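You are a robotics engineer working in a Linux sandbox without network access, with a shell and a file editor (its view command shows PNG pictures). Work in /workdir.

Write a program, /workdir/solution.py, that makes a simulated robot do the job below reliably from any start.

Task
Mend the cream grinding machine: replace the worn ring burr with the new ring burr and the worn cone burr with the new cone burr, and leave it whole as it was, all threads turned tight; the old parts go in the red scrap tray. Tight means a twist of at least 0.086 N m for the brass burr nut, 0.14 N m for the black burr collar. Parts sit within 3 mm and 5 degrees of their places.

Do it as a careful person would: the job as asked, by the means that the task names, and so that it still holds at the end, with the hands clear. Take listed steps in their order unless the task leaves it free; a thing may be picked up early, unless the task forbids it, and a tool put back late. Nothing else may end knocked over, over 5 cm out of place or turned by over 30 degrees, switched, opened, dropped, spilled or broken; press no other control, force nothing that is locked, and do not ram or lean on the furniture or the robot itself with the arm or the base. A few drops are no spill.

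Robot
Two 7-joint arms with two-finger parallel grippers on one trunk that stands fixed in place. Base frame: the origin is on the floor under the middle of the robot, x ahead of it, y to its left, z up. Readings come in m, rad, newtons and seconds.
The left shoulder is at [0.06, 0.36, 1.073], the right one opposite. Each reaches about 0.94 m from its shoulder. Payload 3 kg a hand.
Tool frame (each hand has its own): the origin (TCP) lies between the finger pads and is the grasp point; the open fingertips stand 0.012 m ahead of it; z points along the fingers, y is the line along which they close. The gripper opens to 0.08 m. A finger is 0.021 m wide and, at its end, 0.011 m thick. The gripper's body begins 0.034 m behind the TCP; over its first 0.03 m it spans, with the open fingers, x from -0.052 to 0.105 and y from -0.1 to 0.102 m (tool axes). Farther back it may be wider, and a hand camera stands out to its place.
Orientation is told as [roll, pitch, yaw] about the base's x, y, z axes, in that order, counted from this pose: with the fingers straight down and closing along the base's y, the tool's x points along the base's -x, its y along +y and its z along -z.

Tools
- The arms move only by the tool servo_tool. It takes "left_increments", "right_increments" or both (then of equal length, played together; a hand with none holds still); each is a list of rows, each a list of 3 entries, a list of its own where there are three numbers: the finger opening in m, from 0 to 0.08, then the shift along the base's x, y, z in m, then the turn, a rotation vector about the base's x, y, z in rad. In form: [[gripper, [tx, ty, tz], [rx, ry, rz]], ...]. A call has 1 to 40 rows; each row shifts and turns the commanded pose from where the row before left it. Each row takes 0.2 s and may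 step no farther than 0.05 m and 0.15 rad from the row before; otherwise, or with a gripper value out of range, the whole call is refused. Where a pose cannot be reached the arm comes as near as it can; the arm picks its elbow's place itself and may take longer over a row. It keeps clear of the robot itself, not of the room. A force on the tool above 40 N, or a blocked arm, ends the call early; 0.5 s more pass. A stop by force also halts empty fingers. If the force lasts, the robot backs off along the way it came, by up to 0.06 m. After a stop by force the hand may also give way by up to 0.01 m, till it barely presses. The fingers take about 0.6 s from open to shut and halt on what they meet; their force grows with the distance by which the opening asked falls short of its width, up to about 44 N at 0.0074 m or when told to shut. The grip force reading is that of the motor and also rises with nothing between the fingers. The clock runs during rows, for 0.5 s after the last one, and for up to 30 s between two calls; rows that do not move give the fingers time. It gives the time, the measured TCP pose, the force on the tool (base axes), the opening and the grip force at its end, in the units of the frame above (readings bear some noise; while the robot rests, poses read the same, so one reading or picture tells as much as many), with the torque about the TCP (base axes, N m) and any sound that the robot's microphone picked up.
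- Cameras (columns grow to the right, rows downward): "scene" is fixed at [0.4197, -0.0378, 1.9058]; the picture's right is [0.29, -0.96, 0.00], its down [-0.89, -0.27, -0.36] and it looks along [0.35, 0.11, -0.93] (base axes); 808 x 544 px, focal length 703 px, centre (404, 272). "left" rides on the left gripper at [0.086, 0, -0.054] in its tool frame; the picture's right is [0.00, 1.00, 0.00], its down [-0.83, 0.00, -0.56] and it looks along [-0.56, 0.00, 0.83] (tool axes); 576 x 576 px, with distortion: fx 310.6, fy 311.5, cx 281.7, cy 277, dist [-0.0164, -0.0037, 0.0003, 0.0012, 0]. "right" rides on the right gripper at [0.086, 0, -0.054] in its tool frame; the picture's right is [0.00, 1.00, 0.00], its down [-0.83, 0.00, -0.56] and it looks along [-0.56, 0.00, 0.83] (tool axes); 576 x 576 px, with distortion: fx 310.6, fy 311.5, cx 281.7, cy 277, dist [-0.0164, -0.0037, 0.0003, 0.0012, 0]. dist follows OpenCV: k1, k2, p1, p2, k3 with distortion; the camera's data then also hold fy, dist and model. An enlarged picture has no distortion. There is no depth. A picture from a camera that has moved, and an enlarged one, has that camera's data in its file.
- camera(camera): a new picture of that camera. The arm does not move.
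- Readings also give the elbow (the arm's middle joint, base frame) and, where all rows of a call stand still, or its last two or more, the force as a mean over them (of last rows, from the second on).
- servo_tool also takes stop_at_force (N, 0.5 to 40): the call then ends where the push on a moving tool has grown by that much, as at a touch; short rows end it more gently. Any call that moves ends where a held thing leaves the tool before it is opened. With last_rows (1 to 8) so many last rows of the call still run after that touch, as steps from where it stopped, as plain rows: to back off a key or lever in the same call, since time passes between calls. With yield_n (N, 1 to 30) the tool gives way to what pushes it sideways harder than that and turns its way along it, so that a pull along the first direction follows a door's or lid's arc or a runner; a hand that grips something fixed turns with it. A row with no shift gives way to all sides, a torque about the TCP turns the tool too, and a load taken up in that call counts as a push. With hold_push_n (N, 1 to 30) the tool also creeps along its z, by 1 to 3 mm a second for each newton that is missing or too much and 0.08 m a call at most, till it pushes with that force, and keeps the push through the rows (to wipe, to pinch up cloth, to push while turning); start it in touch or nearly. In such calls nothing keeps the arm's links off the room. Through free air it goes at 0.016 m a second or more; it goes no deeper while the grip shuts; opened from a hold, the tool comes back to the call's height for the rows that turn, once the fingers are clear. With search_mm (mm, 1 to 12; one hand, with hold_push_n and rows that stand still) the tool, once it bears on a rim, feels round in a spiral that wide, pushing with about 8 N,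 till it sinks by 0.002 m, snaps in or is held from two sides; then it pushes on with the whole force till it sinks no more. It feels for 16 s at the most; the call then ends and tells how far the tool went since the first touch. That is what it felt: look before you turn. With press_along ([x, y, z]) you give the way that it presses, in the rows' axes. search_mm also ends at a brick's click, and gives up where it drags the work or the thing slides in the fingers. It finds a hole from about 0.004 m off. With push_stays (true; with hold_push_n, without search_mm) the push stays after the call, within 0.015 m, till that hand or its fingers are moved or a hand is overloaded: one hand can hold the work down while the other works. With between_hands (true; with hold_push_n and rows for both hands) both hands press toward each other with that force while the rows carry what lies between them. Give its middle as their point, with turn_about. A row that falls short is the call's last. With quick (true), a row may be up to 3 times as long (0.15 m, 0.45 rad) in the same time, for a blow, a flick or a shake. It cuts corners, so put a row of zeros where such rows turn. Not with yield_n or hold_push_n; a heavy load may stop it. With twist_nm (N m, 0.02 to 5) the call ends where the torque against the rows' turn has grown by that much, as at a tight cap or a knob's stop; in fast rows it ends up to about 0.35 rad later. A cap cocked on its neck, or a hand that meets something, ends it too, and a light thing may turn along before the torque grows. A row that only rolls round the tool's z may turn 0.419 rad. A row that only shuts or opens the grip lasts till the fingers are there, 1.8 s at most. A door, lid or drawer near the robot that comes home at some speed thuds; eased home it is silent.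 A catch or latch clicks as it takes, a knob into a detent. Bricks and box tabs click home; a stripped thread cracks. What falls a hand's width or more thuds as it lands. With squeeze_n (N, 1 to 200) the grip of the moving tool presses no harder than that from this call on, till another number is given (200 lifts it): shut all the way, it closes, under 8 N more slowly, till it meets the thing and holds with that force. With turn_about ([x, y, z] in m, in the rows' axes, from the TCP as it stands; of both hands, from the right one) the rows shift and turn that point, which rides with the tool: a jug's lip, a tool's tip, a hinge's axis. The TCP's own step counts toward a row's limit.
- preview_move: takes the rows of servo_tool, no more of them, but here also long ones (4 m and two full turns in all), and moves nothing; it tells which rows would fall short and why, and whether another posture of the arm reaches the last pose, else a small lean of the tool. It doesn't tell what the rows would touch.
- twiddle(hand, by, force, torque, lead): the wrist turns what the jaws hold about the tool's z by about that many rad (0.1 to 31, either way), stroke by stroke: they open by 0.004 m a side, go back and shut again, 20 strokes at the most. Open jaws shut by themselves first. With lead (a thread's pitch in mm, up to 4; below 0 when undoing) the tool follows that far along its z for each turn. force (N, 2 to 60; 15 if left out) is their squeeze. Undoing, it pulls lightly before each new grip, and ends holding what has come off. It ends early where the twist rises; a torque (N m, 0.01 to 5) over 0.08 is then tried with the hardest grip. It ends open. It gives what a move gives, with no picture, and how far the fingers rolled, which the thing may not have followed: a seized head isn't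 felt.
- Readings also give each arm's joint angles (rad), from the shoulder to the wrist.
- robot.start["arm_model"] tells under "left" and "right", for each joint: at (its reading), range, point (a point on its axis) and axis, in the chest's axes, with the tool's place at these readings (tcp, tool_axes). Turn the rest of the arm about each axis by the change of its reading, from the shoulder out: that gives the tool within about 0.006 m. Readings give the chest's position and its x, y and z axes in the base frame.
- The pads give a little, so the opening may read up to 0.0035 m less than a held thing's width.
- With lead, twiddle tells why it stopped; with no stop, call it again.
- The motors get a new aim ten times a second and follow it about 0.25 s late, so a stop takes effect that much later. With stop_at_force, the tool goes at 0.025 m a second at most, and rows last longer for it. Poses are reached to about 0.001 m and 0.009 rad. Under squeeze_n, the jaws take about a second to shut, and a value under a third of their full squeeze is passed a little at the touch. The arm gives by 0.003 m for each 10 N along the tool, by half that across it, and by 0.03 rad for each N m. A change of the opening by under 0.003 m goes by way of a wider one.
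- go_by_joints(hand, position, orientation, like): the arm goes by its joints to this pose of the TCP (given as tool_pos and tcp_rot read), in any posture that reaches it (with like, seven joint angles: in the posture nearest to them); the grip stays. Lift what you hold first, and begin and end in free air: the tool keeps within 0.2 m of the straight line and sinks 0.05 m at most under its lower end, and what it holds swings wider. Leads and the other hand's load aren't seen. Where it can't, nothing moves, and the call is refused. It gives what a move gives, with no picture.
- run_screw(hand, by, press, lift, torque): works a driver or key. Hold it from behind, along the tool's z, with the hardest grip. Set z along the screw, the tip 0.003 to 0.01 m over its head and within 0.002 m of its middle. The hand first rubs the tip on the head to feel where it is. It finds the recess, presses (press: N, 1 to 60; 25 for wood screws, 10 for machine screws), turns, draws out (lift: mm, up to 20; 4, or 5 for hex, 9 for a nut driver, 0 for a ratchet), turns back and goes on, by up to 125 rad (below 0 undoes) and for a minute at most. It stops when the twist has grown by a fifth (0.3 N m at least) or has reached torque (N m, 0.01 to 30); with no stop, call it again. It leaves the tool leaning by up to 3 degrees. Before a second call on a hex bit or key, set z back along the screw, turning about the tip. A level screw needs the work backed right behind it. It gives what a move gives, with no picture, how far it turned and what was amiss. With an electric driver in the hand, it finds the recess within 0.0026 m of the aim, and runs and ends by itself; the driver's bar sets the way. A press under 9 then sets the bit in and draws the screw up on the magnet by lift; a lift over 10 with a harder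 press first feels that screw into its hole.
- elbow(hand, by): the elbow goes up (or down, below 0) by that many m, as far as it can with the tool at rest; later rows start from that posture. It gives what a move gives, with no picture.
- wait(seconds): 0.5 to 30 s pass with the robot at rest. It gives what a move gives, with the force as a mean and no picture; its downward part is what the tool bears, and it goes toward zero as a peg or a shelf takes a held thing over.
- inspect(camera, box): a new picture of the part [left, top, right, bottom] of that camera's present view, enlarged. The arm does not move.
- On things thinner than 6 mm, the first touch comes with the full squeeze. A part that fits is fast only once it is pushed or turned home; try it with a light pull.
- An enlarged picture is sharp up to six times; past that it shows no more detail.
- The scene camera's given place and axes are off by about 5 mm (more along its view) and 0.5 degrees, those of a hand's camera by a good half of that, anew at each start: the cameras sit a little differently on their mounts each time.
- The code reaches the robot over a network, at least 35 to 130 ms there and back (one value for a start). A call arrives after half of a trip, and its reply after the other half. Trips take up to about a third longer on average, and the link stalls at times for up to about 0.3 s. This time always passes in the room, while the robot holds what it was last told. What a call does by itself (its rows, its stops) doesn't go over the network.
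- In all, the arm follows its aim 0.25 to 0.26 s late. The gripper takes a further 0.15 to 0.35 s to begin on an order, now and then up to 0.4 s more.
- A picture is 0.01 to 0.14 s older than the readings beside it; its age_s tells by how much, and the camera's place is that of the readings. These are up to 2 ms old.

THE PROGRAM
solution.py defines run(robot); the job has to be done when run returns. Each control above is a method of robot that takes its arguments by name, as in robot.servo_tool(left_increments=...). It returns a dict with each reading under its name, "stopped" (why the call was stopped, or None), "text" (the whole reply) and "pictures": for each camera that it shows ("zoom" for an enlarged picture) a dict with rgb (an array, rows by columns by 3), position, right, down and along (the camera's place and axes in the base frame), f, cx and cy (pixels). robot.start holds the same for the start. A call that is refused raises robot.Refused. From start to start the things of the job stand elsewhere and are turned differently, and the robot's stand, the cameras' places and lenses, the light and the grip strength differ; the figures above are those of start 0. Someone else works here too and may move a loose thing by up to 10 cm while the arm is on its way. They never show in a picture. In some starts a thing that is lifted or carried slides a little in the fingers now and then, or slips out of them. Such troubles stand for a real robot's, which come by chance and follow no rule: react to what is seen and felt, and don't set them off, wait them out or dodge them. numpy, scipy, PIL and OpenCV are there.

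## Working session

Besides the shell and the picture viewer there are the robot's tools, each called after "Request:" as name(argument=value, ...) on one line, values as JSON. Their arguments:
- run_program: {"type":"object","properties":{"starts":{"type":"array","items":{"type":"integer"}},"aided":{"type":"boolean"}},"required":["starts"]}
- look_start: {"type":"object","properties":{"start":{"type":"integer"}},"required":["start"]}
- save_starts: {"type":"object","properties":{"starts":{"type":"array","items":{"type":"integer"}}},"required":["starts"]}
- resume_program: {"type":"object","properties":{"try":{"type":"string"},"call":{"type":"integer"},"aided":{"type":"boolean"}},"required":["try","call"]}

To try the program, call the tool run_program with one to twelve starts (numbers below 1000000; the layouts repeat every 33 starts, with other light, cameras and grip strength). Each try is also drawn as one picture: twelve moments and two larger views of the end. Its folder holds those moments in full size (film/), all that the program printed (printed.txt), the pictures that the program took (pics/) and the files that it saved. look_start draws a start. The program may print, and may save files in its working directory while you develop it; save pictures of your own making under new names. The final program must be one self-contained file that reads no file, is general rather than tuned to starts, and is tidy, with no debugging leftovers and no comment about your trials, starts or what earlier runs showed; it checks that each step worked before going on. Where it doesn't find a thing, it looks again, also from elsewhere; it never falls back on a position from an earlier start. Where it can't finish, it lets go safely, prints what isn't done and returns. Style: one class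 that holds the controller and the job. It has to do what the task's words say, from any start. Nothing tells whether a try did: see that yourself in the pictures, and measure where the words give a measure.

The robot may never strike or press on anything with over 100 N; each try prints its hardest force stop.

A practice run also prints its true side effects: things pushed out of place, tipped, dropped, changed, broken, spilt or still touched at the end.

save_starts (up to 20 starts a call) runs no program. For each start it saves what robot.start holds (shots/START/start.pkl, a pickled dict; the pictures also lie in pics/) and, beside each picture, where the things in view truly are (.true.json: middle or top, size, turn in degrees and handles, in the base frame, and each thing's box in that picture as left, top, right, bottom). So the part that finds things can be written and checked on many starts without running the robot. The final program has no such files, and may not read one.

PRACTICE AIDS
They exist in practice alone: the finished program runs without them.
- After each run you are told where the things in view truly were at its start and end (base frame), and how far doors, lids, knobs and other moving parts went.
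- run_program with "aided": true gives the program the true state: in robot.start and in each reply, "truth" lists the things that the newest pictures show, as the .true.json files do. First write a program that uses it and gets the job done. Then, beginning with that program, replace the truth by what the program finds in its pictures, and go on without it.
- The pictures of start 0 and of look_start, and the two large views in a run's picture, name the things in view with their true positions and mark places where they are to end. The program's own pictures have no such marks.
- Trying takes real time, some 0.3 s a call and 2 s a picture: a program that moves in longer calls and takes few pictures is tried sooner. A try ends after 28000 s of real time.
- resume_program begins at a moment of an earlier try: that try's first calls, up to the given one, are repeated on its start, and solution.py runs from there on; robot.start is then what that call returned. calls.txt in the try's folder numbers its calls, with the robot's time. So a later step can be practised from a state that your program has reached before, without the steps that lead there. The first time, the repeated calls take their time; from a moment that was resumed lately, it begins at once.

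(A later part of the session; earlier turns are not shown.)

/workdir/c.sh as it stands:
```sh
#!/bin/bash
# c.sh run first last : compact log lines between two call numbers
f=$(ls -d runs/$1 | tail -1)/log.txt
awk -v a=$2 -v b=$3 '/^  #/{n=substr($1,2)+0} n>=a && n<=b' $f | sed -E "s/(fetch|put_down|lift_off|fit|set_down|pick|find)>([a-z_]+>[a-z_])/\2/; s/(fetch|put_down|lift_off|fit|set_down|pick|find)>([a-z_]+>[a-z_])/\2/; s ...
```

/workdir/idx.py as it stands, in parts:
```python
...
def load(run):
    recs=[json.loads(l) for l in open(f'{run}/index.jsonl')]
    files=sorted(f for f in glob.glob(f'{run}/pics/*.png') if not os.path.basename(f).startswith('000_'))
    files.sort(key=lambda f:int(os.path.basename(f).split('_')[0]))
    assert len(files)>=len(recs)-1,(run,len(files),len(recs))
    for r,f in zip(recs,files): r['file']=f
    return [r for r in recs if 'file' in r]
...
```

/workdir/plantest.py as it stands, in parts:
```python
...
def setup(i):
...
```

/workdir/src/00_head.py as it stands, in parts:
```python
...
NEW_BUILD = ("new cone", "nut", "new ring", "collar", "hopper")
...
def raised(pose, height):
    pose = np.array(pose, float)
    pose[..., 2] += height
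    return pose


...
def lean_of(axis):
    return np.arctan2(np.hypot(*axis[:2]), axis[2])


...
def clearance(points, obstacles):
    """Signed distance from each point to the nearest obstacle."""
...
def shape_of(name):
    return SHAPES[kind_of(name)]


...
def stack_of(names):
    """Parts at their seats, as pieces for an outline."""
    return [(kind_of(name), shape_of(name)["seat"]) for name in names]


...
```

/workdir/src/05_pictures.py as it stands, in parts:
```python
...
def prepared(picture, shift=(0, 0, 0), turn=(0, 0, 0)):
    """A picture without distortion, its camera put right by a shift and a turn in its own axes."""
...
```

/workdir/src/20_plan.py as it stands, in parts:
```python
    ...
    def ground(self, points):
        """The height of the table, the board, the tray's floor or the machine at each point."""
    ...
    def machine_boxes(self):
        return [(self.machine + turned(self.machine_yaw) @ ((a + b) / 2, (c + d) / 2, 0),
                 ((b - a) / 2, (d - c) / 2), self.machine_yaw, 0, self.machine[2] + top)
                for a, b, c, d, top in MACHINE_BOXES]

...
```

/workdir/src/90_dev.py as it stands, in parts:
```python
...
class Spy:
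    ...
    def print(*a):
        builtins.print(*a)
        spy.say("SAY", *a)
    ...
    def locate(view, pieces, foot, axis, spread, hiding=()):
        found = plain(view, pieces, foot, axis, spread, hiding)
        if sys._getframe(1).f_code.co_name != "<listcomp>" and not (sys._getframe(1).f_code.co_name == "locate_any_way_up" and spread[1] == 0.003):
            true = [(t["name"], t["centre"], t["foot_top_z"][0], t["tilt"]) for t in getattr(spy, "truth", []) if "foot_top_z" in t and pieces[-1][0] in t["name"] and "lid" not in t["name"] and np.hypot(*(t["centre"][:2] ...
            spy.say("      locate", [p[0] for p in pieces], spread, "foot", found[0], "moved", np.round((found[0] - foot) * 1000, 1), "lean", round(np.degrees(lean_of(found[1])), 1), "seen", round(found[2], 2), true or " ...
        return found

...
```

Request:
run_program(starts=[556,560], aided=true)

```text
start 556: the program ran to its end; ended at 821 s after 489 calls; force stops 0; side effects: none; picture: runs/038_start556/film.png
truly, at the start (base frame, m): new cone burr middle [0.592, 0.12, 0.764], turned 68.0 degrees; new ring burr middle [0.768, 0.124, 0.764], turned 28.0 degrees; bean hopper middle [0.713, 0.01, 0.923], turned -90.0 degrees; black burr collar middle [0.713, 0.01, 0.885], turned -90.0 degrees; walnut hopper lid middle [0.713, 0.01, 0.955], turned -90.0 degrees; scrap top [0.808, -0.235, 0.756], turned -90.0 degrees; cream grinding machine middle [0.695, 0.01, 0.826], turned -90.0 degrees
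truly, at the end (base frame, m): bean hopper middle [0.712, 0.011, 0.923], turned -91.0 degrees; black burr collar middle [0.713, 0.01, 0.885], turned 116.0 degrees; walnut hopper lid middle [0.712, 0.011, 0.955], turned -91.0 degrees; worn ring burr middle [0.808, -0.271, 0.768], turned 153.0 degrees; worn cone burr middle [0.808, -0.208, 0.768], turned -36.0 degrees; scrap top [0.808, -0.235, 0.756], turned -90.0 degrees
the nut holds against a twist of 0.11 N m or more
the collar holds against a twist of 0.17 N m or more
the machine is mended

start 560: the program ran to its end; ended at 918 s after 538 calls; force stops 0; side effects: none; picture: runs/038_start560/film.png
truly, at the start (base frame, m): new cone burr middle [0.806, 0.061, 0.764], turned 150.0 degrees; new ring burr middle [0.799, 0.177, 0.764], turned -113.0 degrees; bean hopper middle [0.763, -0.04, 0.923], turned -90.0 degrees; black burr collar middle [0.763, -0.04, 0.885], turned -90.0 degrees; walnut hopper lid middle [0.763, -0.04, 0.955], turned -90.0 degrees; scrap top [0.858, -0.285, 0.756], turned -90.0 degrees
truly, at the end (base frame, m): bean hopper middle [0.763, -0.041, 0.923], turned -95.0 degrees; black burr collar middle [0.763, -0.04, 0.885], turned 114.0 degrees; walnut hopper lid middle [0.763, -0.041, 0.955], turned -95.0 degrees; worn ring burr middle [0.857, -0.327, 0.768], turned -37.0 degrees; worn cone burr middle [0.843, -0.267, 0.768], turned -105.0 degrees; scrap top [0.858, -0.285, 0.756], turned -90.0 degrees
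the nut holds against a twist of 0.11 N m or more
the new ring slipped out of the right hand
the collar holds against a twist of 0.17 N m or more
the machine is mended
```

```bash
cd /workdir && grep -n -E "survey|place_machine|find_on_machine" runs/038_start556/log.txt | grep -v '#' | cut -c1-520; cat runs/037_start556/pics/510_zoom.json | head -c 600; echo; sed -n '/^def is_reversed/,/^class /p' solution.py | head -120
```

```text
97:    -> survey [] None [0.7131 0.0099 0.7517] 0.0 [0.7331 0.0099 0.7517] 0.0 [ 0.8082 -0.2348  0.7517] 6.245004513516506e-17 {'new ring': (array([0.7675, 0.1239, 0.7513]), array([0., 0., 1.])), 'new cone': (array([0.5912, 0.1198, 0.7516]), array([0., 0., 1.]))} {'scene': (array([0., 0., 0.]), array([0., 0., 0.])), 'right': [array([-0.0013, -0.0011, -0.0013]), array([ 0.0045,  0.0041, -0.0003])], 'left': [array([ 0.0004, -0.0024, -0.0052]), array([-0.0002, -0.0078,  0.0028])]}
105:    -> place_machine ['right'] None 0.0
134:    -> place_machine ['right'] None 0.0
182:    -> place_machine ['right'] None 0.0
217:    -> place_machine ['right'] None 0.0
296:    -> place_machine ['right'] None 0.0
328:    -> place_machine ['left'] None 0.0
355:    -> place_machine ['left'] None 0.0
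392:    -> place_machine ['left'] None 0.0
426:    -> find_on_machine ['left', 'new cone'] True
432:    -> place_machine ['left'] None 0.0
525:    -> find_on_machine ['left', 'nut'] True
531:    -> place_machine ['left'] None 0.0
568:    -> find_on_machine ['left', 'new ring'] True
575:    -> place_machine ['right'] None 0.0
650:    -> find_on_machine ['right', 'collar'] True
656:    -> place_machine ['right'] None 0.0
690:    -> find_on_machine ['right', 'hopper'] True
701:    -> place_machine ['right'] None 0.0
{"position": [0.6383, -0.0335, 0.9989], "right": [-0.4984, 0.8669, 0.0051], "down": [0.7177, 0.4093, 0.5633], "along": [0.4863, 0.2843, -0.8262], "f": 773.5, "cx": 290.3, "cy": 231.6, "age_s": 0.105}
def is_reversed(view, kind, foot, axis, expected):
    """Whether a part whose two ends have much the same outline is really the other way round.

    Only its foot has a round mouth. If neither end faces the camera, the expected axis decides."""
    shape = SHAPES[kind]
    if "mouth" not in shape:
        return False
    foot_is_near = (foot + axis * shape["height"] / 2 - view["eye"]) @ axis > 0
    end = foot if foot_is_near else foot + axis * shape["height"]
    if abs((end - view["eye"]) @ axis) < 0.62 * np.linalg.norm(end - view["eye"]):
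        return axis @ expected < -0.5
    angles = np.linspace(0, 2 * np.pi, 60, endpoint=False)[:, None] + (0, 0.01)
    rim = shape["mouth"] * np.stack([np.cos(angles), np.sin(angles), 0 * angles], -1)
    shifts = lattice((0.0012, 0.0012, 0.0), 0.0003) @ view["axes"]
    blur = 2.5 if np.linalg.norm(end - view["eye"]) < 0.0002 * view["f"] else 1.2
    return foot_is_near != (match(view, end + rim @ standing(axis).T, shifts, blur).max() > 0.35)


def sweep(view, pieces, middle, halves):
    """The place on a level stretch at which an upright stack fits the picture best."""
    shifts = lattice((0.03, 0.03, 0.0), 0.003)
    best = (-1.0, middle)
    for tile in middle + lattice((*halves, 0.0), 0.06):
        if in_picture(view, project(view, tile + 0.15 * UP), -30):
            score = match(view, placed_outline(view, pieces, tile, UP)[::4], shifts, 1.6)
            if score.max() > best[0]:
                best = (score.max(), tile + shifts[np.argmax(score)])
    return best


def rectangle(half_x, half_y, height, shift=0.0):
    """The outline of a level rectangle, without its rounded corners."""
    marks = []
    for side, share in itertools.product((-1, 1), np.linspace(-0.85, 0.85, 24)):
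        marks.append([(shift + side * half_x, s * half_y, height) for s in (share, share + 0.01)])
        marks.append([(shift + s * half_x, side * half_y, height) for s in (share, share + 0.01)])
    return np.array(marks)


def fit_flat(views, marks, middle, halves, yaws):
    """The place and yaw at which an outline that stands level fits the pictures best."""
    shifts = lattice((*halves, 0.0), 0.003)
    for blur in (2.5, 1.2):
        outlines = [middle + marks @ turned(yaw).T for yaw in yaws]
        score = np.array([sum(match(view, each, shifts, blur) for view in views)
                          for each in outlines])
        k, j = np.unravel_index(np.argmax(score), score.shape)
        middle, yaw = middle + shifts[j], yaws[k]
        shifts = lattice((0.004, 0.004, 0.0), 0.001)
        yaws = yaw + np.linspace(-1, 1, 9) * (yaws[1] - yaws[0])
    return middle, yaw, score.max()


def tint(rgb):
    """Brightness, redness and blueness, as logarithms."""
    red, green, blue = np.moveaxis(np.log(rgb.astype(np.float32) + 8), -1, 0)
    return np.stack([green, red - green, blue - green], -1)


def covered(view, points):
    """A mask of the pixels inside the hull of the points."""
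    pixels = project(view, points)
    mask = np.zeros(view["rgb"].shape[:2], np.uint8)
    cv2.fillConvexPoly(mask, cv2.convexHull(np.c_[pixels.real, pixels.imag].astype(np.int32)), 1)
    return mask > 0


def blobs(likeness, radius):
    """Indices and scores of the round patches of this radius (in cells), the best first."""
    means = []
    for size in (int(radius), int(1.8 * radius)):
        disc = cv2.getStructuringElement(cv2.MORPH_ELLIPSE, (2 * size + 1,) * 2).astype(np.float32)
        means.append(cv2.filter2D(likeness, -1, disc / disc.sum()))
    score = 1.9 * means[0] - 2.0 * means[1]
    peaks = (score == cv2.dilate(score, np.ones((2 * int(radius) + 1,) * 2))) & (score > 0.03)
    return sorted(zip(np.flatnonzero(peaks), score[peaks]), key=lambda pair: -pair[1])


def mount_error(sightings):
    """From several sightings (view, point) of one point: the point, and what is amiss with the
    camera's place and axes."""
    first = sightings[0][1]
    slopes, misses = [np.diag(1 / np.repeat([0.05, 0.003, 0.007], 3))], [np.zeros(9)]
    for view, point in sightings:
        seen = view["axes"] @ (point - view["eye"])
        ray = seen / np.linalg.norm(seen)
        weight = (np.eye(3) - 0.7 * np.outer(ray, ray)) / (0.0006 * np.linalg.norm(seen))
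        slopes.append(weight @ np.hstack([view["axes"], -np.eye(3), np.cross(np.eye(3), seen).T]))
        misses.append(weight @ view["axes"] @ (point - first))
    found = np.linalg.lstsq(np.vstack(slopes), np.concatenate(misses), rcond=None)[0]
    return first + found[:3], found[3:6], found[6:]


class BurrChange:
```

```bash
cd /workdir && cat src/10_motion.py; cat cover4.py plantest.py
```

```text
    # ------------------------------------------------------------------ moving

    def azimuth(self, hand, place):
        offset = np.asarray(place)[..., :2] - self.shoulder[hand][:2]
        return np.arctan2(offset[..., 1], offset[..., 0])

    def measured(self, hand):
        """The hand's pose as read, with the yaw unwrapped by the last joint."""
        pose = np.r_[self.now[hand + "_tool_pos"], self.now[hand + "_tcp_rot"]]
        last_joint = self.now[hand + "_joint angles"][6]
        rough = self.azimuth(hand, pose) + (last_joint if hand == "left" else -last_joint)
        pose[5] += 2 * np.pi * np.round((rough - pose[5]) / (2 * np.pi))
        return pose

    def servo(self, hand, poses, **options):
        """Play one row for each pose. Returns why the arm stopped short, or None."""
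        for first in range(0, len(poses), 40):
            way = np.array([self.aim[hand], *poses[first:first + 40]])
            shifts = np.diff(np.round(way[:, :3], 4), axis=0)
            turns = (rotation(way[1:]) * rotation(way[:-1]).inv()).as_rotvec()
            rows = [[self.opening[hand], np.round(s, 4).tolist(), np.round(t, 5).tolist()]
                    for s, t in zip(shifts, turns)]
            reply = self.robot.servo_tool(**{hand + "_increments": rows}, **options)
            self.now.update(reply)
            stop = reply["stopped"] or ("out of reach" if "out of reach" in reply["text"] else None)
            if not stop:
                self.aim[hand] = way[-1]
                continue
            here = self.measured(hand)
            line = way[-1] - way[0]
            if "row's line" in stop and np.any(line[:3]):
                here = way[0] + line * ((here - way[0])[:3] @ line[:3]) / (line[:3] @ line[:3])
            self.aim[hand] = here
            return stop
        return None

    def travel(self, hand, goals, speed=0.2, turn=0.14, settle=1, **options):
        """Go straight from goal to goal, then stand still for some rows."""
        poses, at = [], self.aim[hand]
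        for goal in np.atleast_2d(goals):
            change = goal - at
            rows = max(np.linalg.norm(change[:3]) / (speed * ROW_TIME),
                       np.linalg.norm(change[3:]) / turn)
            rows = int(np.ceil(rows - 1e-6))
            poses += [at + change * (k + 1) / rows for k in range(rows)]
            at = goal
        return self.servo(hand, poses + [at] * settle, **options)

    def tuck_elbow(self, hand):
        """Raise the elbow if it has swung outwards."""
        wrist = self.wrist(hand, self.aim[hand]) - self.shoulder[hand]
        outward = np.cross(UP, wrist) / np.hypot(*wrist[:2]) * np.sign(self.shoulder[hand][1])
        if (self.now[hand + "_elbow"] - self.shoulder[hand]) @ outward > 0.045:
            self.now.update(self.robot.elbow(hand=hand, by=0.1))

    def feel(self, hand, height, force=3.0, speed=0.012):
        """Go up or down by this height. True if the hand met something on the way."""
        goal = raised(self.aim[hand], height)
        return self.travel(hand, goal, speed, settle=0, stop_at_force=force) is not None

    def home_in(self, hand, goal, tolerance):
        return not self.travel(hand, goal, 0.08, settle=2) and self.trim(hand, goal, tolerance)

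    def trim(self, hand, goal, tolerance):
        """Steer the measured pose onto the goal against the joints' friction. False if stopped."""
        for gain in (0.8, 0.6, 0.6, 0.5):
            error = goal - self.measured(hand)
            if np.linalg.norm(error[:2]) < tolerance and np.abs(error[2:5]).max() < 0.008 \
                    and abs(error[2]) < 0.001:
                break
            if self.travel(hand, self.aim[hand] + gain * error):
                return False
        return True

    def set_fingers(self, hand, opening, **options):
        self.opening[hand] = float(np.clip(opening, 0.0, 0.08))
        self.servo(hand, [self.aim[hand]], **options)
        return self.now[hand + "_width"]

    def grip(self, hand, name, squeeze=30):
        """Shut the fingers. True if what they hold is as wide as the part."""
        self.set_fingers(hand, 0.0, squeeze_n=squeeze)
        for _ in range(3):
            if self.now[hand + "_grasp_force"] > 0.6 * min(squeeze, 30):
                break
            self.servo(hand, [self.aim[hand]] * 2)
        return self.holds(hand, name)

    def holds(self, hand, name):
        shape = shape_of(name)
        least, most = shape["width"], 2 * shape["radius"]
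        if self.slanted[hand]:
            least, most = min(least, shape["height"]), 2 * size_of(name)
        return least - 0.004 < self.now[hand + "_width"] < most + 0.003

    def release(self, hand):
        if self.held[hand] == "hopper":
            self.hopper_yaw += self.aim[hand][5]
        self.held[hand] = None
        self.set_fingers(hand, self.now[hand + "_width"] + 0.012)

    def force(self, hand):
        """The mean force on the resting tool."""
        self.servo(hand, [self.aim[hand]] * 3)
        return np.array(self.now[hand + "_mean force"])

    def feel_round(self, hand, width):
        """Press the held part down lightly and feel for the way in."""
        self.servo(hand, [self.aim[hand]] * 2, hold_push_n=8, search_mm=width)
        self.aim[hand] = self.measured(hand)
import sys,time,numpy as np,solution as S,plantest
lay=int(sys.argv[1])
j=plantest.setup(lay); j.loose={}; j.fitted=['worn cone','nut']
plans=[(j.pick_pose,'o'),(j.wall_pose,'w'),(j.awkward_pose,'a')]+([(j.shove_pose,'s')] if hasattr(j,'shove_pose') else [])
for name in sys.argv[2].split(','):
  name=name.replace('_',' '); sh=S.shape_of(name); R=sh['radius']
  for kind,axis in {'up  ':S.UP,'down':-S.UP,'+x  ':np.array([1.,0,0]),'+y  ':np.array([0,1.,0]),'diag':np.array([.7071,.7071,0])}.items():
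    t0=time.time(); row=''
    for side,(start,d) in {'right':((0,-0.056,0),(0,-1,0)),'left':((0,0.053,0),(0,1,0)),'front':((-0.089,-0.02,0),(-1,0,0)),'back':((0.053,0,0),(1,0,0))}.items():
        row+=' '+side+':'; d=np.array(d,float)
        for gap in (0.001,0.008,0.016,0.03,0.045):
            c=abs(axis@d); ext=R if abs(axis[2])==1 else c*sh['height']/2+np.sqrt(1-c*c)*R
            spot=j.machine+start+d*(ext+gap); spot[2]=j.ground(spot)
            j.loose={name:S.resting(name,spot,axis)}
            row+=next((ch for p,ch in plans if any(p(h,name) for h in S.HANDS)),'.')
    print(name,kind,row,round(time.time()-t0),flush=True)
import pickle, json, time, sys, numpy as np, solution as S
np.set_printoptions(precision=3,suppress=True,linewidth=200)
class R: Refused=Exception
TRUE = {"hopper": "bean hopper", "collar": "black burr collar", "new ring": "new ring burr", "new cone": "new cone burr"}
def setup(i):
    r=R(); r.start=pickle.load(open(f'shots/{i}/start.pkl','rb'))
    T={}
    for c in ['scene','left','right']:
        for t in json.load(open(f'shots/{i}/pics/000_{c}.true.json'))['things']: T[t['name']]=t
    j=S.BurrChange(r)
    foot=lambda n: np.r_[T[TRUE[n]]['centre'][:2],T[TRUE[n]]['foot_top_z'][0]]
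    j.machine=foot('collar')-0.114*S.UP; j.tray=np.array(T['scrap']['top'])-0.004*S.UP
    j.board=j.machine+(0.02,0,0)
    for n in('new ring','new cone'):
        t=T[TRUE[n]]
        if t['tilt']>3:
            a=np.radians(t['tilt']); axis=np.array([-np.sin(a),0,np.cos(a)])
            j.loose[n]=(np.array(t['centre'])-0.012*axis,axis)
        else: j.loose[n]=(foot(n),S.UP)
    return j
def hold(j,h,n):
    j.held[h]=n; j.in_hand[h]=(np.array([0,0,S.shape_of(n)['grip']]),np.array([0,0,-1.]))
if __name__=='__main__':
  for i in (map(int,sys.argv[1:]) if len(sys.argv)>1 else range(33)):
    j=setup(i)
    t0=time.time(); out=[]
    f=j.fitters(); h=f[-1]
    for n in reversed(S.OLD_BUILD):
        j.fitted.remove(n); hold(j,h,n)
        if n.startswith('worn'):
            if h!='right':
                p=j.free_spot(h,n,['right']); out.append(('stage',(p-np.r_[j.machine,0,0,0])[[0,1,5]].round(2).tolist()))
            hold(j,'right',n)
            p=j.tray_pose('right',n); ref=j.tray
        else: p=j.free_spot(h,n,f); ref=j.machine
        if p is None: out.append((n,None)); continue
        j.loose[n]=(np.r_[p[:2],j.ground(p[:3])],S.UP); out.append((n,(p-np.r_[ref,0,0,0])[[0,1,3,4,5]].round(3).tolist()))
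    o2=[]
    for n in S.NEW_BUILD:
        o={hh:j.pick_pose(hh,n) for hh in S.HANDS}
        o2.append((n,{k[0]:(round(float(v[0]),3),v[1][3:5].round(1).tolist()) for k,v in o.items() if v}))
        if not any(o[hh] for hh in f) and any(o.values()):
            hh=[k for k in o if o[k]][0]; hold(j,hh,n); p=j.free_spot(hh,n,f)
            j.loose[n]=(np.r_[p[:2],j.ground(p[:3])],S.UP)
            o={hh:j.pick_pose(hh,n) for hh in f}
            o2.append(('over',(p[:2]-j.machine[:2]).round(2).tolist(),{k[0]:(round(float(v[0]),3),v[1][3:5].round(1).tolist()) for k,v in o.items() if v}))
        j.loose.pop(n); j.fitted.append(n)
    print(i,j.machine[:2],f,f'{time.time()-t0:.1f}s',[o for o in out if o[0].startswith(("worn","stage")) or o[1] is None],'\n     ',[o for o in o2 if o[0] in('new cone','new ring','over') or not o[1]],flush=True)
```

```bash
cd /workdir && cat > o556.py <<'E'
import json, numpy as np, cv2, solution as S
np.set_printoptions(precision=4,suppress=True,linewidth=200)
ME=[np.array([-0.0013, -0.0011, -0.0013]), np.array([ 0.0045,  0.0041, -0.0003])]
def view(k):
    p={a:(np.array(b) if isinstance(b,list) else b) for a,b in json.load(open(f'runs/037_start556/pics/{k}_zoom.json')).items()}
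    p['rgb']=cv2.imread(f'runs/037_start556/pics/{k}_zoom.png')[...,::-1].copy()
    return S.prepared(p,*ME)
M=np.array([0.7131,0.0099,0.7517]); home=S.raised(M,0.114)
for k in (510,601,690,787,877,976,1064,1067):
    v=view(k)
    below=[(kind,seat-0.114) for kind,seat in S.BARE_MACHINE+S.stack_of(S.NEW_BUILD[:3])]
    f=S.locate(v,[('collar',0.0)],home,S.UP,(0.001,0.002,0.04),below)
    print(k,v['eye'],'foot-home',(f[0]-home)*1000,'lean',round(S.lean_of(f[1]),3),'seen',round(f[2],2))
E
python3 o556.py; ls runs/037_start556/pics | grep png | sort -n | sed -n 40,70p | tr '\n' ' '; grep -n -E "inspect|camera" runs/037_start556/calls.txt | sed -n 36,62p | awk '{printf "%s@%s ", $1,$2}'
```

```text
510 [ 0.6375 -0.0354  0.9993] foot-home [ 0.5163 -3.0898 -0.2257] lean 0.003 seen 0.93
601 [ 0.6366 -0.0338  0.9993] foot-home [ 0.2875 -2.8174 -0.2595] lean 0.003 seen 0.92
690 [ 0.6371 -0.0352  1.0003] foot-home [ 0.493  -2.5901 -0.1155] lean 0.004 seen 0.92
787 [ 0.6363 -0.0349  0.9989] foot-home [ 0.1629 -2.2197 -0.0478] lean 0.002 seen 0.92
877 [ 0.6368 -0.0347  0.9998] foot-home [ 0.3435 -1.8472 -0.0703] lean 0.004 seen 0.93
976 [ 0.6371 -0.0349  0.9995] foot-home [ 0.1132 -1.7395 -0.0621] lean 0.002 seen 0.93
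1064 [ 0.637  -0.0345  1.    ] foot-home [ 0.1666 -1.1736  0.0519] lean 0.002 seen 0.93
1067 [ 0.637  -0.0346  0.9999] foot-home [ 0.1303 -1.2079  0.0134] lean 0.002 seen 0.93
225_zoom.png 237_zoom.png 243_zoom.png 247_zoom.png 250_zoom.png 262_zoom.png 273_zoom.png 276_zoom.png 279_zoom.png 289_zoom.png 356_zoom.png 359_zoom.png 362_zoom.png 373_zoom.png 381_zoom.png 389_zoom.png 393_zoom.png 396_zoom.png 405_zoom.png 419_zoom.png 451_zoom.png 459_zoom.png 510_zoom.png 545_zoom.png 551_zoom.png 601_zoom.png 635_zoom.png 640_zoom.png 690_zoom.png 730_zoom.png 735_zoom.png 187:187@342.2 190:190@347.2 201:201@369.0 206:206@376.7 210:210@384.4 213:213@388.2 224:224@404.4 234:234@419.4 237:237@421.7 240:240@425.7 249:249@439.7 312:312@560.6 315:315@562.8 318:318@568.1 328:328@583.7 336:336@594.1 343:343@604.2 347:347@613.0 350:350@616.9 359:359@631.9 372:372@658.8 403:403@707.5 410:410@720.2 459:459@805.5 493:493@869.9 498:498@880.7 547:547@965.1 
```

```bash
cd /workdir && python3 - <<'E'
from PIL import Image, ImageDraw
d='runs/037_start556/pics/'
ks=[373,381,389,393,396,405,419,451,459,510]
W=Image.new('RGB',(5*310,2*310))
for i,k in enumerate(ks):
    im=Image.open(d+f'{k}_zoom.png').convert('RGB').resize((310,310)); ImageDraw.Draw(im).text((3,3),str(k),fill=(255,0,0))
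    W.paste(im,((i%5)*310,(i//5)*310))
W.save('v556.png')
E
sed -n 358,412p runs/037_start556/calls.txt | awk '{printf "%s@%s ", $1,$2}'; echo; W=230 ./c.sh 038_start556 372 400
```

```text
358@631.8 359@631.9 360@635.9 361@637.2 362@638.2 363@642.5 364@643.5 365@647.9 366@649.3 367@650.4 368@651.9 369@653.9 370@654.9 371@658.7 372@658.8 373@660.0 374@663.7 375@664.7 376@666.1 377@667.1 378@669.1 379@670.7 380@672.1 381@673.0 382@674.2 383@675.1 384@676.5 385@677.5 386@679.0 387@680.0 388@681.0 389@682.8 390@683.8 391@685.4 392@686.4 393@688.0 394@688.9 395@689.9 396@691.4 397@695.4 398@696.7 399@697.9 400@700.5 401@706.4 402@707.4 403@707.5 404@711.3 405@712.7 406@713.7 407@714.9 408@715.8 409@720.2 410@720.2 411@726.5 412@727.7 
#372 637.4 move>fit>home_in l n4 p[0.7108,0.01,0.9344] e[-1.4,-0.3,1.0] r[0.0,-0.002,-0.487] F[-0.41,0.24,-1.13] T-0.02 E[0.3,0.22,1.25] w0.0453 g27.6  
#373 638.3 move>home_in>trim l n2 p[0.7133,0.011,0.9329] e[-0.1,0.5,0.3] r[0.0,-0.002,-0.496] F[0.1,0.1,-0.2] T0.0 E[0.3,0.22,1.25] w0.0453 g28.5  
#374 639.3 move>home_in>trim l n2 p[0.7124,0.0095,0.9336] e[-0.4,-0.6,0.7] r[0.0,-0.002,-0.496] F[-0.6,-0.3,-0.8] T0.02 E[0.3,0.22,1.25] w0.0453 g27.8  
#375 640.3 move>home_in>trim l n2 p[0.7121,0.0105,0.9334] e[-0.6,-0.1,0.7] r[0.0,-0.002,-0.487] F[-0.1,0.4,-1.1] T0.0 E[0.3,0.22,1.25] w0.0453 g27.7  
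#376 645.2 move>fit>feel l n23 p[0.7125,0.0106,0.8865] e[-0.2,0.0,8.1] r[0.0,-0.002,-0.487] F[0.1,0.2,-0.5] T0.0 E[0.3,0.21,1.23] w0.0453 g28.0 row 22: F; the commanded pose now lies on the row's line,as far along as the tool got
#377 646.7 move>release l n1 p[0.7125,0.0106,0.8865] e[-0.2,0.0,0.0] r[0.0,-0.002,-0.487] F[-0.05,-0.06,-0.18] T-0.04 E[0.3,0.21,1.23] w0.0571 g0.0  
#378 648.7 move>fit>back_up l n7 p[0.7132,0.0108,0.9473] e[0.5,0.2,0.8] r[0.0,-0.002,-0.487] F[-0.11,0.03,-0.01] T0.05 E[0.29,0.22,1.26] w0.0571 g0.1  
#379 649.9 move>find_on_machine>look_at_machine l n1 p[0.7132,0.0108,0.9473] e[0.5,0.2,0.8] r[0.0,-0.002,-0.487] F[-0.06,-0.03,0.11] T0.01 E[0.29,0.22,1.26] w0.0802 g0.0  
#380 651.1 move>find_on_machine>look_at_machine>go l n3 p[0.7133,0.0105,0.9435] e[0.9,0.1,0.8] r[0.0,-0.002,-0.487] F[-0.13,-0.22,0.1] T-0.01 E[0.29,0.22,1.25] w0.0802 g0.1  
#381 PIC 60 left zoom move>find_on_machine>look_at_machine
locate ['ring'] foot [0.7128 0.0104 0.8634] moved [ 0.4  0.  -0.3] lean 0.1 seen 0.99 [('new ring',[0.713,0.01,0.876],0.864,0)]
locate ['seat','shaft','cone','nut'] foot [0.7126 0.01   0.7516] moved [ 0.2 -0.4 -0.1] lean 0.0 seen 0.66 [('brass nut',[0.713,0.01,0.899],0.891,0)]
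-> is_mistaken ['new ring'] False
-> find_on_machine ['left','new ring'] True
BEGIN bring collar machine
#382 653.1 move>place_machine>look_at_machine r n1 p[0.6009,-0.3268,1.2722] e[0.8,-0.2,-0.7] r[-0.005,-0.002,0.0] F[0.1,0.07,0.05] T0.02 E[0.13,-0.36,1.39] w0.0802 g0.1  
#383 656.3 move>place_machine>look_at_machine>go>go l n13 p[0.6001,0.3341,1.2737] e[-0.0,0.7,0.8] r[0.002,0.0,-0.002] F[-0.19,0.51,0.69] T0.02 E[0.13,0.36,1.39] w0.0802 g0.1  
#384 659.7 move>place_machine>look_at_machine>go r n14 p[0.7125,0.0116,0.9413] e[0.1,1.2,-1.4] r[-0.007,-0.005,0.518] F[-0.02,0.5,-0.11] T0.02 E[0.3,-0.22,1.24] w0.0802 g0.0  
#385 PIC 61 right zoom move>place_machine>look_at_machine
locate ['seat','shaft','cone','nut','ring'] foot [0.7127 0.0106 0.7518] moved [0.3 0.2 0.1] lean 0.0 seen 0.84 [('new ring',[0.713,0.01,0.876],0.864,0)]
-> place_machine ['right'] None 0.0
BEGIN pick right collar pick_pose
#386 660.9 move>approach r n1 p[0.7126,0.0114,0.9412] e[0.2,1.0,-1.5] r[-0.007,-0.007,0.518] F[-0.09,-0.04,0.01] T-0.01 E[0.3,-0.22,1.24] w0.0802 g0.0  
#387 664.1 move>approach>go r n12 p[0.6503,-0.2909,0.8355] e[1.6,-1.6,0.1] r[-0.003,-0.004,-0.562] F[0.01,0.03,-0.36] T0.03 E[0.28,-0.3,1.31] w0.0802 g0.0  
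#388 PIC 62 right zoom move>approach>look_at
locate ['collar'] foot [ 0.6484 -0.2894  0.7516] moved [-0.2 -0.1  0.2] lean 0.2 seen 0.96 [('black collar',[0.648,-0.29,0.771],0.752,0)]
-> has_colour ['collar'] True
-> is_mistaken ['collar'] False
locate ['collar'] foot [ 0.6484 -0.2893  0.7517] moved [-0.1  0.1  0. ] lean 0.0 seen 0.96 [('black collar',[0.648,-0.29,0.771],0.752,0)]
-> look_at ['right','collar'] True
#389 666.0 move>close_on>feel_down>home_in r n3 p[0.6503,-0.2909,0.8356] e[1.9,-1.6,0.2] r[-0.003,-0.004,-0.562] F[-0.08,-0.25,-0.16] T0.04 E[0.28,-0.3,1.31] w0.0802 g0.0  
#390 667.0 move>close_on>feel_down>home_in>trim r n2 p[0.6484,-0.2895,0.8353] e[1.6,-1.4,-0.0] r[-0.003,-0.004,-0.562] F[-0.2,0.9,0.6] T-0.02 E[0.28,-0.3,1.31] w0.0802 g0.1  
#391 668.8 move>close_on>feel_down>feel r n6 p[0.6477,-0.289,0.8076] e[0.9,-0.9,0.0] r[-0.005,-0.004,-0.562] F[0.2,0.5,-1.1] T0.0 E[0.29,-0.29,1.3] w0.0802 g0.0 
#392 670.7 move>close_on>feel_down>feel r n7 p[0.6479,-0.2884,0.7754] e[1.1,-0.3,-0.3] r[-0.003,-0.004,-0.562] F[-0.2,0.3,0.2] T0.0 E[0.3,-0.29,1.28] w0.0802 g0.1 
#393 671.7 move>close_on>feel_down>trim r n2 p[0.6479,-0.2886,0.7755] e[0.7,0.2,-0.4] r[0.0,0.003,-0.571] F[0.0,-0.2,-0.7] T0.0 E[0.3,-0.29,1.28] w0.0802 g0.1  
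#394 672.7 move>close_on>feel_down>trim r n2 p[0.6481,-0.2889,0.7755] e[0.7,0.4,-0.5] r[0.0,0.003,-0.562] F[-0.2,0.3,0.4] T0.01 E[0.3,-0.29,1.28] w0.0802 g0.1  
#395 674.4 move>close_on>grip r n1 p[0.6481,-0.2889,0.7754] e[0.7,0.4,-0.6] r[0.0,0.003,-0.562] F[0.2,-0.11,-0.3] T-0.01 E[0.3,-0.29,1.28] w0.0591 g27.6 
#396 675.8 move>fetch>pick r n4 p[0.6479,-0.2896,0.806] e[0.5,-0.3,-0.0] r[0.0,0.003,-0.562] F[0.6,0.2,0.0] T0.02 E[0.29,-0.29,1.3] w0.0591 g28.0  
BEGIN fit right collar
#397 680.5 move>fit>go r n18 p[0.7136,0.0096,0.9552] e[0.9,-1.0,-0.1] r[0.0,-0.002,0.52] F[-0.2,0.2,-0.4] T0.0 E[0.3,-0.22,1.24] w0.0591 g27.7  
#398 681.5 move>fit>go r n2 p[0.7136,0.0093,0.9555] e[0.9,-1.3,0.2] r[0.0,-0.002,0.519] F[0.07,-0.06,-0.4] T-0.01 E[0.3,-0.22,1.24] w0.0591 g27.8  
#399 PIC 63 right zoom move>look_in_hand
locate ['collar'] foot [0.7138 0.0099 0.9317] moved [-0.3  0.3 -0.1] lean 0.4 seen 0.93 [('black collar',[0.714,0.009,0.951],0.932,0)]
#400 685.5 move>fit>roll r n15 p[0.713,0.0097,0.9544] e[0.3,-0.9,-0.9] r[-0.003,-0.002,-2.323] F[0.2,-0.2,-0.4] T-0.01 E[0.33,-0.27,1.23] w0.0591 g28.2  
```

View /workdir/v556.png

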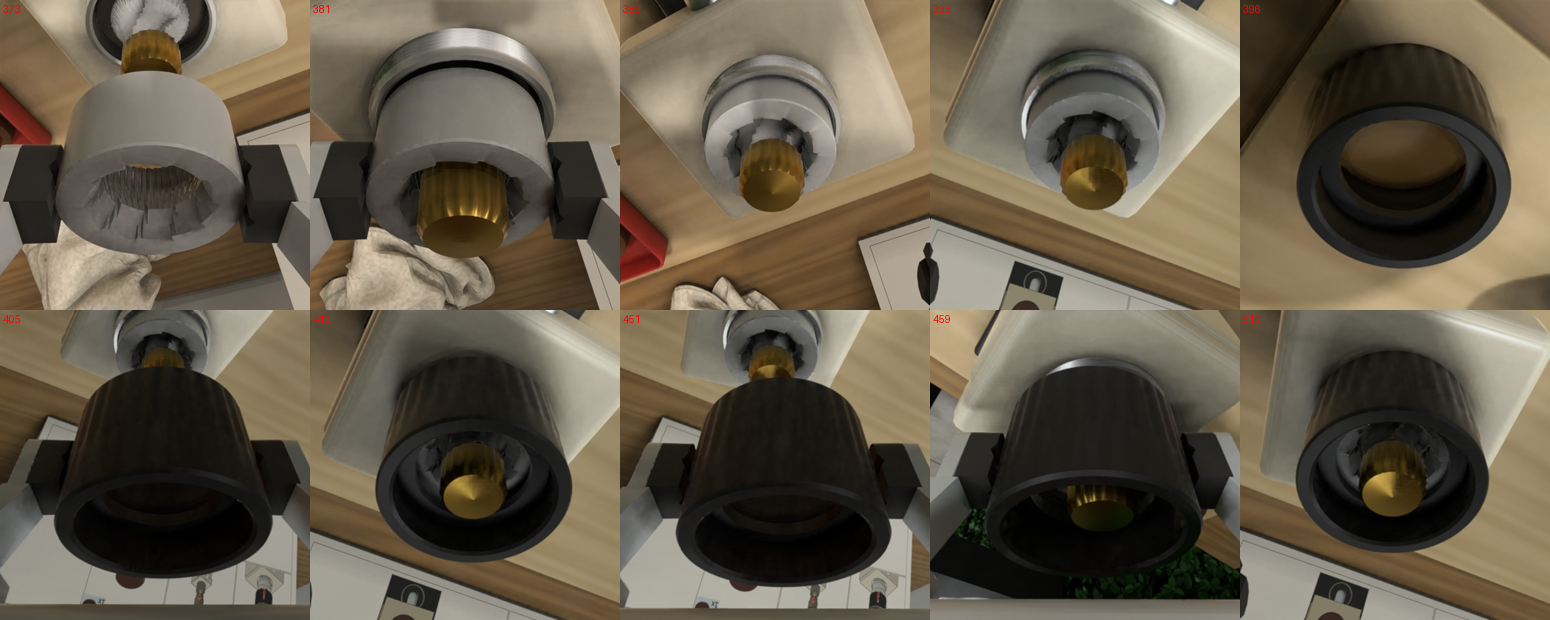

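```bash
cd /workdir && cat >> o556.py <<'E'
print()
for k in (393,419):
    v=view(k)
    f=S.locate(v,S.BARE_MACHINE+S.stack_of(S.NEW_BUILD[:3]),M,S.UP,(0.002,0.0003,0.0001)) 
    print(k,'machine',(f[0]-M)*1000,round(f[2],2))
    for lift in (0,0.008):
        below=[(kind,seat-0.114-lift) for kind,seat in S.BARE_MACHINE+S.stack_of(S.NEW_BUILD[:3])]
        f=S.locate(v,[('collar',0.0)],S.raised(home,lift),S.UP,(0.002,0.003,0.09) if lift else (0.001,0.002,0.04),below)
        print(k,'collar',(f[0]-home)*1000,'lean',round(S.lean_of(f[1]),3),'seen',round(f[2],2))
for k in (405,451,459,545,551,635,640):
    v=view(k)
    f=S.locate(v,S.BARE_MACHINE+S.stack_of(S.NEW_BUILD[:3]),M,S.UP,(0.002,0.0003,0.0001)) 
    print(k,'machine',(f[0]-M)*1000,round(f[2],2))
    best=max((S.locate(v,[('collar',0.0)],S.raised(home,l),S.UP,(0.002,0.003,0.05)) for l in (0.005,0.05,0.06,0.07)),key=lambda f:f[2])
    print('    collar',(best[0]-home)*1000,'lean',round(S.lean_of(best[1]),3),'seen',round(best[2],2))
E
python3 o556.py | tail -21; W=200 ./c.sh 038_start556 400 412;  sed -n 1,400p src/40_job.py | grep -n "def " | head -0
```

```text
393 machine [-0.3167  0.1715  0.0116] 0.85
393 collar [ 0.0887 -0.6613 -4.0729] lean 0.008 seen 0.23
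393 collar [ 0.2454 -6.4423  1.3204] lean 0.155 seen 0.34
419 machine [-2.6414 -3.7537 -0.0594] 0.46
419 collar [-0.0847  0.3909  3.0234] lean 0.003 seen 0.92
419 collar [-0.1837  0.3346  3.1183] lean 0.002 seen 0.89
405 machine [ 0.19    0.2074 -0.0455] 0.51
    collar [-0.0899 -0.7725 66.9819] lean 0.002 seen 0.92
451 machine [ 0.2953 -3.0458 -0.0551] 0.53
    collar [ 3.0341  3.5875 66.8626] lean 0.003 seen 0.93
459 machine [ 2.0454 -0.1009  0.0133] 0.37
    collar [-0.8513 -0.0996  8.1664] lean 0.001 seen 0.82
545 machine [ 0.6214 -2.6094 -0.0208] 0.54
    collar [ 4.4778  0.2641 66.1268] lean 0.026 seen 0.94
551 machine [ 2.5882  2.4438 -0.0773] 0.41
    collar [ 0.0944 -0.0579  8.4311] lean 0.007 seen 0.86
635 machine [ 0.8685 -2.3763 -0.0356] 0.53
    collar [ 1.4254  2.0336 59.8653] lean 0.014 seen 0.94
640 machine [ 2.113  -0.2778  0.02  ] 0.41
    collar [-0.5502 -0.3671  8.3178] lean 0.005 seen 0.86
#400 685.5 move>fit>roll r n15 p[0.713,0.0097,0.9544] e[0.3,-0.9,-0.9] r[-0.003,-0.002,-2.323] F[0.2,-0.2,-0.4] T-0.01 E[0.33,-0.27,1.23] w0.0591 g28.2  
#401 686.9 move>fit>home_in r n4 p[0.7136,0.0103,0.9347] e[0.9,-0.9,0.3] r[-0.002,-0.002,-2.314] F[-0.07,-0.05,-0.56] T0.05 E[0.33,-0.27,1.22] w0.0591 g27.8  
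#402 687.9 move>home_in>trim r n2 p[0.7131,0.0113,0.9346] e[1.2,-0.7,0.4] r[-0.003,-0.002,-2.314] F[0.1,0.2,-0.7] T-0.02 E[0.33,-0.27,1.22] w0.0591 g28.1  
#403 688.9 move>home_in>trim r n2 p[0.7132,0.0113,0.9347] e[1.5,-0.7,0.6] r[-0.002,-0.002,-2.314] F[0.5,-0.5,0.2] T0.03 E[0.33,-0.27,1.22] w0.0591 g28.3  
#404 689.9 move>home_in>trim r n2 p[0.7123,0.011,0.9338] e[0.9,-0.9,-0.1] r[-0.002,-0.002,-2.323] F[0.0,-0.1,-0.1] T-0.01 E[0.34,-0.27,1.22] w0.0591 g28.2  
#405 690.8 move>home_in>trim r n2 p[0.7125,0.0108,0.9346] e[1.0,-1.2,0.4] r[-0.002,-0.002,-2.323] F[-0.7,-0.6,0.1] T0.01 E[0.33,-0.27,1.23] w0.0591 g27.8  
#406 695.4 move>fit>feel r n21 p[0.7127,0.0102,0.8924] e[1.2,-1.8,7.0] r[0.0,0.002,-2.318] F[0.6,-2.7,1.2] T-0.03 E[0.34,-0.27,1.21] w0.0591 g28.8 row 20: F; the commanded pose now lies on the row's l
#407 696.4 move>fit>screw_down r n2 p[0.7127,0.0102,0.8924] e[1.2,-1.8,1.0] r[0.0,0.002,-2.318] F[0.8,-4.3,1.5] T0.04 E[0.34,-0.27,1.21] w0.0591 g27.6  
#408 700.7 move>screw_down>roll r n19 p[0.713,0.0103,0.8912] e[1.5,-1.7,1.5] r[0.0,0.001,-1.384] F[-3.6,-6.1,4.4] T0.0 E[0.29,-0.18,1.22] w0.0591 g28.5 
#409 702.3 move>screw_down>comes_free>feel r n4 p[0.7129,0.0103,0.8912] e[1.4,-1.7,-4.5] r[0.0,0.0,-1.388] F[0.4,-2.4,-0.2] T-0.01 E[0.29,-0.18,1.22] w0.0591 g28.3 row 4: F; the commanded pose now lie
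#410 703.2 move>screw_down>comes_free r n2 p[0.7129,0.0103,0.8912] e[1.4,-1.7,1.5] r[-0.002,0.0,-1.388] F[-1.8,-6.5,1.8] T0.02 E[0.29,-0.18,1.22] w0.0591 g28.0  
#411 704.8 move>screw_down>regrip>release r n1 p[0.7129,0.0104,0.8912] e[1.4,-1.6,1.5] r[-0.002,0.0,-1.386] F[0.14,-0.27,0.08] T0.03 E[0.29,-0.18,1.22] w0.0711 g0.0  
#412 708.4 move>screw_down>regrip>roll r n15 p[0.7135,0.0112,0.8899] e[2.0,-0.8,0.2] r[0.004,0.003,-2.313] F[0.0,-1.1,0.0] T-0.01 E[0.34,-0.27,1.21] w0.0711 g0.1  
```

```bash
cd /workdir && cat > map5.py <<'E'
import sys,time,numpy as np,solution as S,plantest
np.set_printoptions(precision=3,suppress=True,linewidth=200)
J=[plantest.setup(i) for i in range(33)]
groups={}
for i,j in enumerate(J): groups.setdefault(tuple(np.round(j.machine[:2],2)),[]).append(i)
if len(sys.argv)==1:
    for g,l in sorted(groups.items()): print(g,l,[ (J[i].loose['new cone'][0][:2]-J[i].machine[:2]).round(2).tolist() for i in l],'\n    ring',[ (J[i].loose['new ring'][0][:2]-J[i].machine[:2]).round(2).tolist() for i in l])
    sys.exit()
name=sys.argv[1].replace('_',' ')
for g,l in sorted(groups.items()):
    if len(sys.argv)>2 and g[0]<0.75: continue
    j=plantest.setup(l[0]); j.fitted=[] if 'cone' in name else ['new cone','nut']
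    plans=[(j.pick_pose,'o'),(j.wall_pose,'w'),(j.awkward_pose,'a')]+([(j.shove_pose,'s')] if hasattr(j,'shove_pose') else [])
    print(name,g,'columns y from +0.30 to -0.02')
    R=S.shape_of(name)['radius']
    for dx in np.arange(0.19,0.0,-0.02):
        row=''
        for dy in np.arange(0.30,-0.03,-0.02):
            spot=j.machine+(dx,dy,0); spot[2]=j.ground(spot)
            if S.clearance(S.raised(spot,0.005)*(1,1,0)+(0,0,j.machine[2]+.005),j.machine_boxes())<R: row+='#'; continue
            j.loose={name:(spot,S.UP)}
            row+=next((ch for p,ch in plans if any(p(h,name) for h in S.HANDS)),'.')
        print(f'{dx:+.2f}',row,flush=True)
E
python3 map5.py; (python3 map5.py new_cone > m_cone.txt &  python3 map5.py new_ring > m_ring.txt; wait); paste m_cone.txt m_ring.txt | cut -c1-130
```

```text
(np.float64(0.71), np.float64(-0.09)) [5, 11] [[0.05, 0.11], [-0.12, 0.16]] 
    ring [[0.1, 0.2], [-0.03, 0.24]]
(np.float64(0.71), np.float64(-0.04)) [10, 20] [[0.05, 0.19], [0.12, 0.16]] 
    ring [[0.07, 0.26], [0.02, 0.15]]
(np.float64(0.71), np.float64(0.01)) [1, 7, 8, 14, 15, 16, 17, 21, 22, 26, 27, 28, 29] [[-0.14, 0.12], [-0.01, 0.25], [-0.11, 0.15], [-0.08, 0.17], [-0.03, -0.09], [-0.1, 0.1], [-0.1, 0.19], [-0.13, 0.05], [0.14, 0.19], [0.08, 0.23], [-0.05, 0.1], [-0.12, 0.11], [-0.11, 0.13]] 
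    ring [[0.01, 0.14], [0.12, 0.16], [-0.05, 0.2], [0.13, 0.12], [-0.07, 0.16], [-0.02, 0.24], [0.12, 0.1], [0.11, -0.0], [-0.02, 0.26], [0.03, 0.12], [-0.08, 0.24], [0.06, 0.11], [0.02, 0.23]]
(np.float64(0.71), np.float64(0.06)) [12, 25, 31] [[-0.04, 0.18], [-0.1, 0.16], [-0.06, 0.19]] 
    ring [[-0.14, 0.18], [0.09, 0.11], [0.02, 0.24]]
(np.float64(0.76), np.float64(-0.04)) [3, 4, 6, 9, 13, 30, 32] [[-0.01, 0.14], [-0.02, 0.25], [0.07, 0.11], [-0.09, 0.17], [-0.13, 0.09], [0.04, 0.26], [0.04, 0.1]] 
    ring [[-0.07, 0.24], [0.06, 0.2], [-0.03, 0.25], [-0.03, 0.2], [-0.01, 0.24], [0.08, 0.15], [0.04, 0.22]]
(np.float64(0.76), np.float64(0.01)) [18, 23, 24] [[-0.0, 0.25], [0.03, 0.22], [0.03, 0.22]] 
    ring [[-0.04, 0.14], [0.03, 0.12], [-0.09, 0.16]]
(np.float64(0.76), np.float64(0.06)) [0, 2, 19] [[-0.11, 0.13], [-0.11, 0.21], [-0.08, 0.13]] 
    ring [[0.06, 0.22], [-0.01, 0.1], [-0.03, 0.24]]
Still running in the background as job /tmp/bash_jobs.1000/97a20eb665b2 (pid 9320).
```

```bash
cd /workdir && sleep 200; paste m_cone.txt m_ring.txt | sed 's/np.float64//g; s/columns y from +0.30 to -0.02//g' | cut -c1-130
```

```text
new cone ((0.71), (-0.09)) 	new ring ((0.71), (-0.09)) 
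+0.19 ooooooaa.........	+0.19 ooooowwwww.......
+0.17 oooooooooaa......	+0.17 ooooooooowaw....w
+0.15 ooooooooooo......	+0.15 oooooooooooww...w
+0.13 oooooooooooa.aaaa	+0.13 ooooooooooowwwwww
+0.11 ooooooooooooa..ao	+0.11 ooooooooooooww.ao
+0.09 ooooooooooooo....	+0.09 ooooooooooooww..w
+0.07 ooooooooooooa....	+0.07 oooooooooooo#####
+0.05 oooooooooooo#####	+0.05 oooooooooooo#####
+0.03 oooooooooooo#####	+0.03 oooooooooooo#####
+0.01 oooooooooooo#####	+0.01 oooooooooooo#####
new cone ((0.71), (-0.04)) 	new ring ((0.71), (-0.04)) 
+0.19 ooooooooaa.......	+0.19 ooooooowwww......
+0.17 ooooooooooo......	+0.17 ooooooooooow.w..w
+0.15 ooooooooooooa....	+0.15 oooooooooooowwwww
+0.13 ooooooooooooa..aa	+0.13 oooooooooooowwwww
+0.11 oooooooooooooa...	+0.11 oooooooooooooww.w
+0.09 oooooooooooooa...	+0.09 oooooooooooooww..
+0.07 ooooooooooooo....	+0.07 oooooooooooo#####
+0.05 oooooooooooo#####	+0.05 oooooooooooo#####
+0.03 oooooooooooo#####	+0.03 oooooooooooo#####
+0.01 oooooooooooo#####	+0.01 oooooooooooo#####
new cone ((0.71), (0.01)) 	new ring ((0.71), (0.01)) 
+0.19 ooooooooooa......	+0.19 ooooooooowww.....
+0.17 ooooooooooooo....	+0.17 oooooooooooowww..
+0.15 ooooooooooooo....	+0.15 oooooooooooowwwww
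+0.13 ooooooooooooooa..	+0.13 ooooooooooooowwww
+0.11 oooooooooooooa...	+0.11 ooooooooooooowwww
+0.09 oooooooooooooa...	+0.09 oooooooooooooww..
+0.07 ooooooooooooo....	+0.07 oooooooooooo#####
+0.05 oooooooooooo#####	+0.05 oooooooooooo#####
+0.03 oooooooooooo#####	+0.03 oooooooooooo#####
+0.01 oooooooooooo#####	+0.01 oooooooooooo#####
new cone ((0.71), (0.06)) 	new ring ((0.71), (0.06)) 
+0.19 ooooooooooaa.....	+0.19 oooooooooowwww...
+0.17 ooooooooooooo....	+0.17 oooooooooooowww..
+0.15 ooooooooooooo....	+0.15 ooooooooooooowwww
+0.13 ooooooooooooooaaa	+0.13 ooooooooooooowww.
+0.11 ooooooooooooooa..	+0.11 oooooooooooooowww
+0.09 oooooooooooooo...	+0.09 oooooooooooooww..
+0.07 ooooooooooooo....	+0.07 oooooooooooo#####
+0.05 oooooooooooo#####	+0.05 oooooooooooo#####
+0.03 oooooooooooo#####	+0.03 oooooooooooo#####
+0.01 oooooooooooo#####	+0.01 oooooooooooo#####
new cone ((0.76), (-0.04)) 	new ring ((0.76), (-0.04)) 
+0.19 .................	+0.19 www..............
+0.17 oooaaaa..........	+0.17 ooowwwwww........
+0.15 ooooooooaa.......	+0.15 ooooooowwaw......
+0.13 ooooooooooa......	+0.13 oooooooooowww....
+0.11 ooooooooooo......	+0.11 oooooooooooww....
+0.09 oooooooooooa.....	+0.09 oooooooooooww....
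+0.07 oooooooooooo.....	+0.07 oooooooooooo#####
+0.05 oooooooooooo#####	+0.05 oooooooooooo#####
+0.03 oooooooooooo#####	+0.03 oooooooooooo#####
+0.01 oooooooooooo#####	+0.01 oooooooooooo#####
new cone ((0.76), (0.01)) 	new ring ((0.76), (0.01)) 
+0.19 aaa..............	+0.19 wwwww............
+0.17 ooooooaaa........	+0.17 oooooowwww.......
+0.15 ooooooooooa......	+0.15 oooooooooowww....
+0.13 ooooooooooa......	+0.13 oooooooooowwww...
+0.11 oooooooooooa.....	+0.11 ooooooooooowww...
+0.09 ooooooooooooa....	+0.09 ooooooooooooww...
+0.07 ooooooooooooa....	+0.07 oooooooooooo#####
+0.05 oooooooooooo#####	+0.05 oooooooooooo#####
+0.03 oooooooooooo#####	+0.03 oooooooooooo#####
+0.01 oooooooooooo#####	+0.01 oooooooooooo#####
new cone ((0.76), (0.06)) 	new ring ((0.76), (0.06)) 
+0.19 aaaaa............	+0.19 wwwwwwww.........
+0.17 ooooooooaa.......	+0.17 oooooooowwww.....
+0.15 ooooooooooo......	+0.15 ooooooooooowww...
+0.13 oooooooooooa.....	+0.13 ooooooooooowwww..
+0.11 ooooooooooooa....	+0.11 ooooooooooooww...
+0.09 ooooooooooooo....	+0.09 ooooooooooooww...
+0.07 ooooooooooooa....	+0.07 oooooooooooo#####
+0.05 oooooooooooo#####	+0.05 oooooooooooo#####
+0.03 oooooooooooo#####	+0.03 oooooooooooo#####
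+0.01 oooooooooooo#####	+0.01 oooooooooooo#####
```

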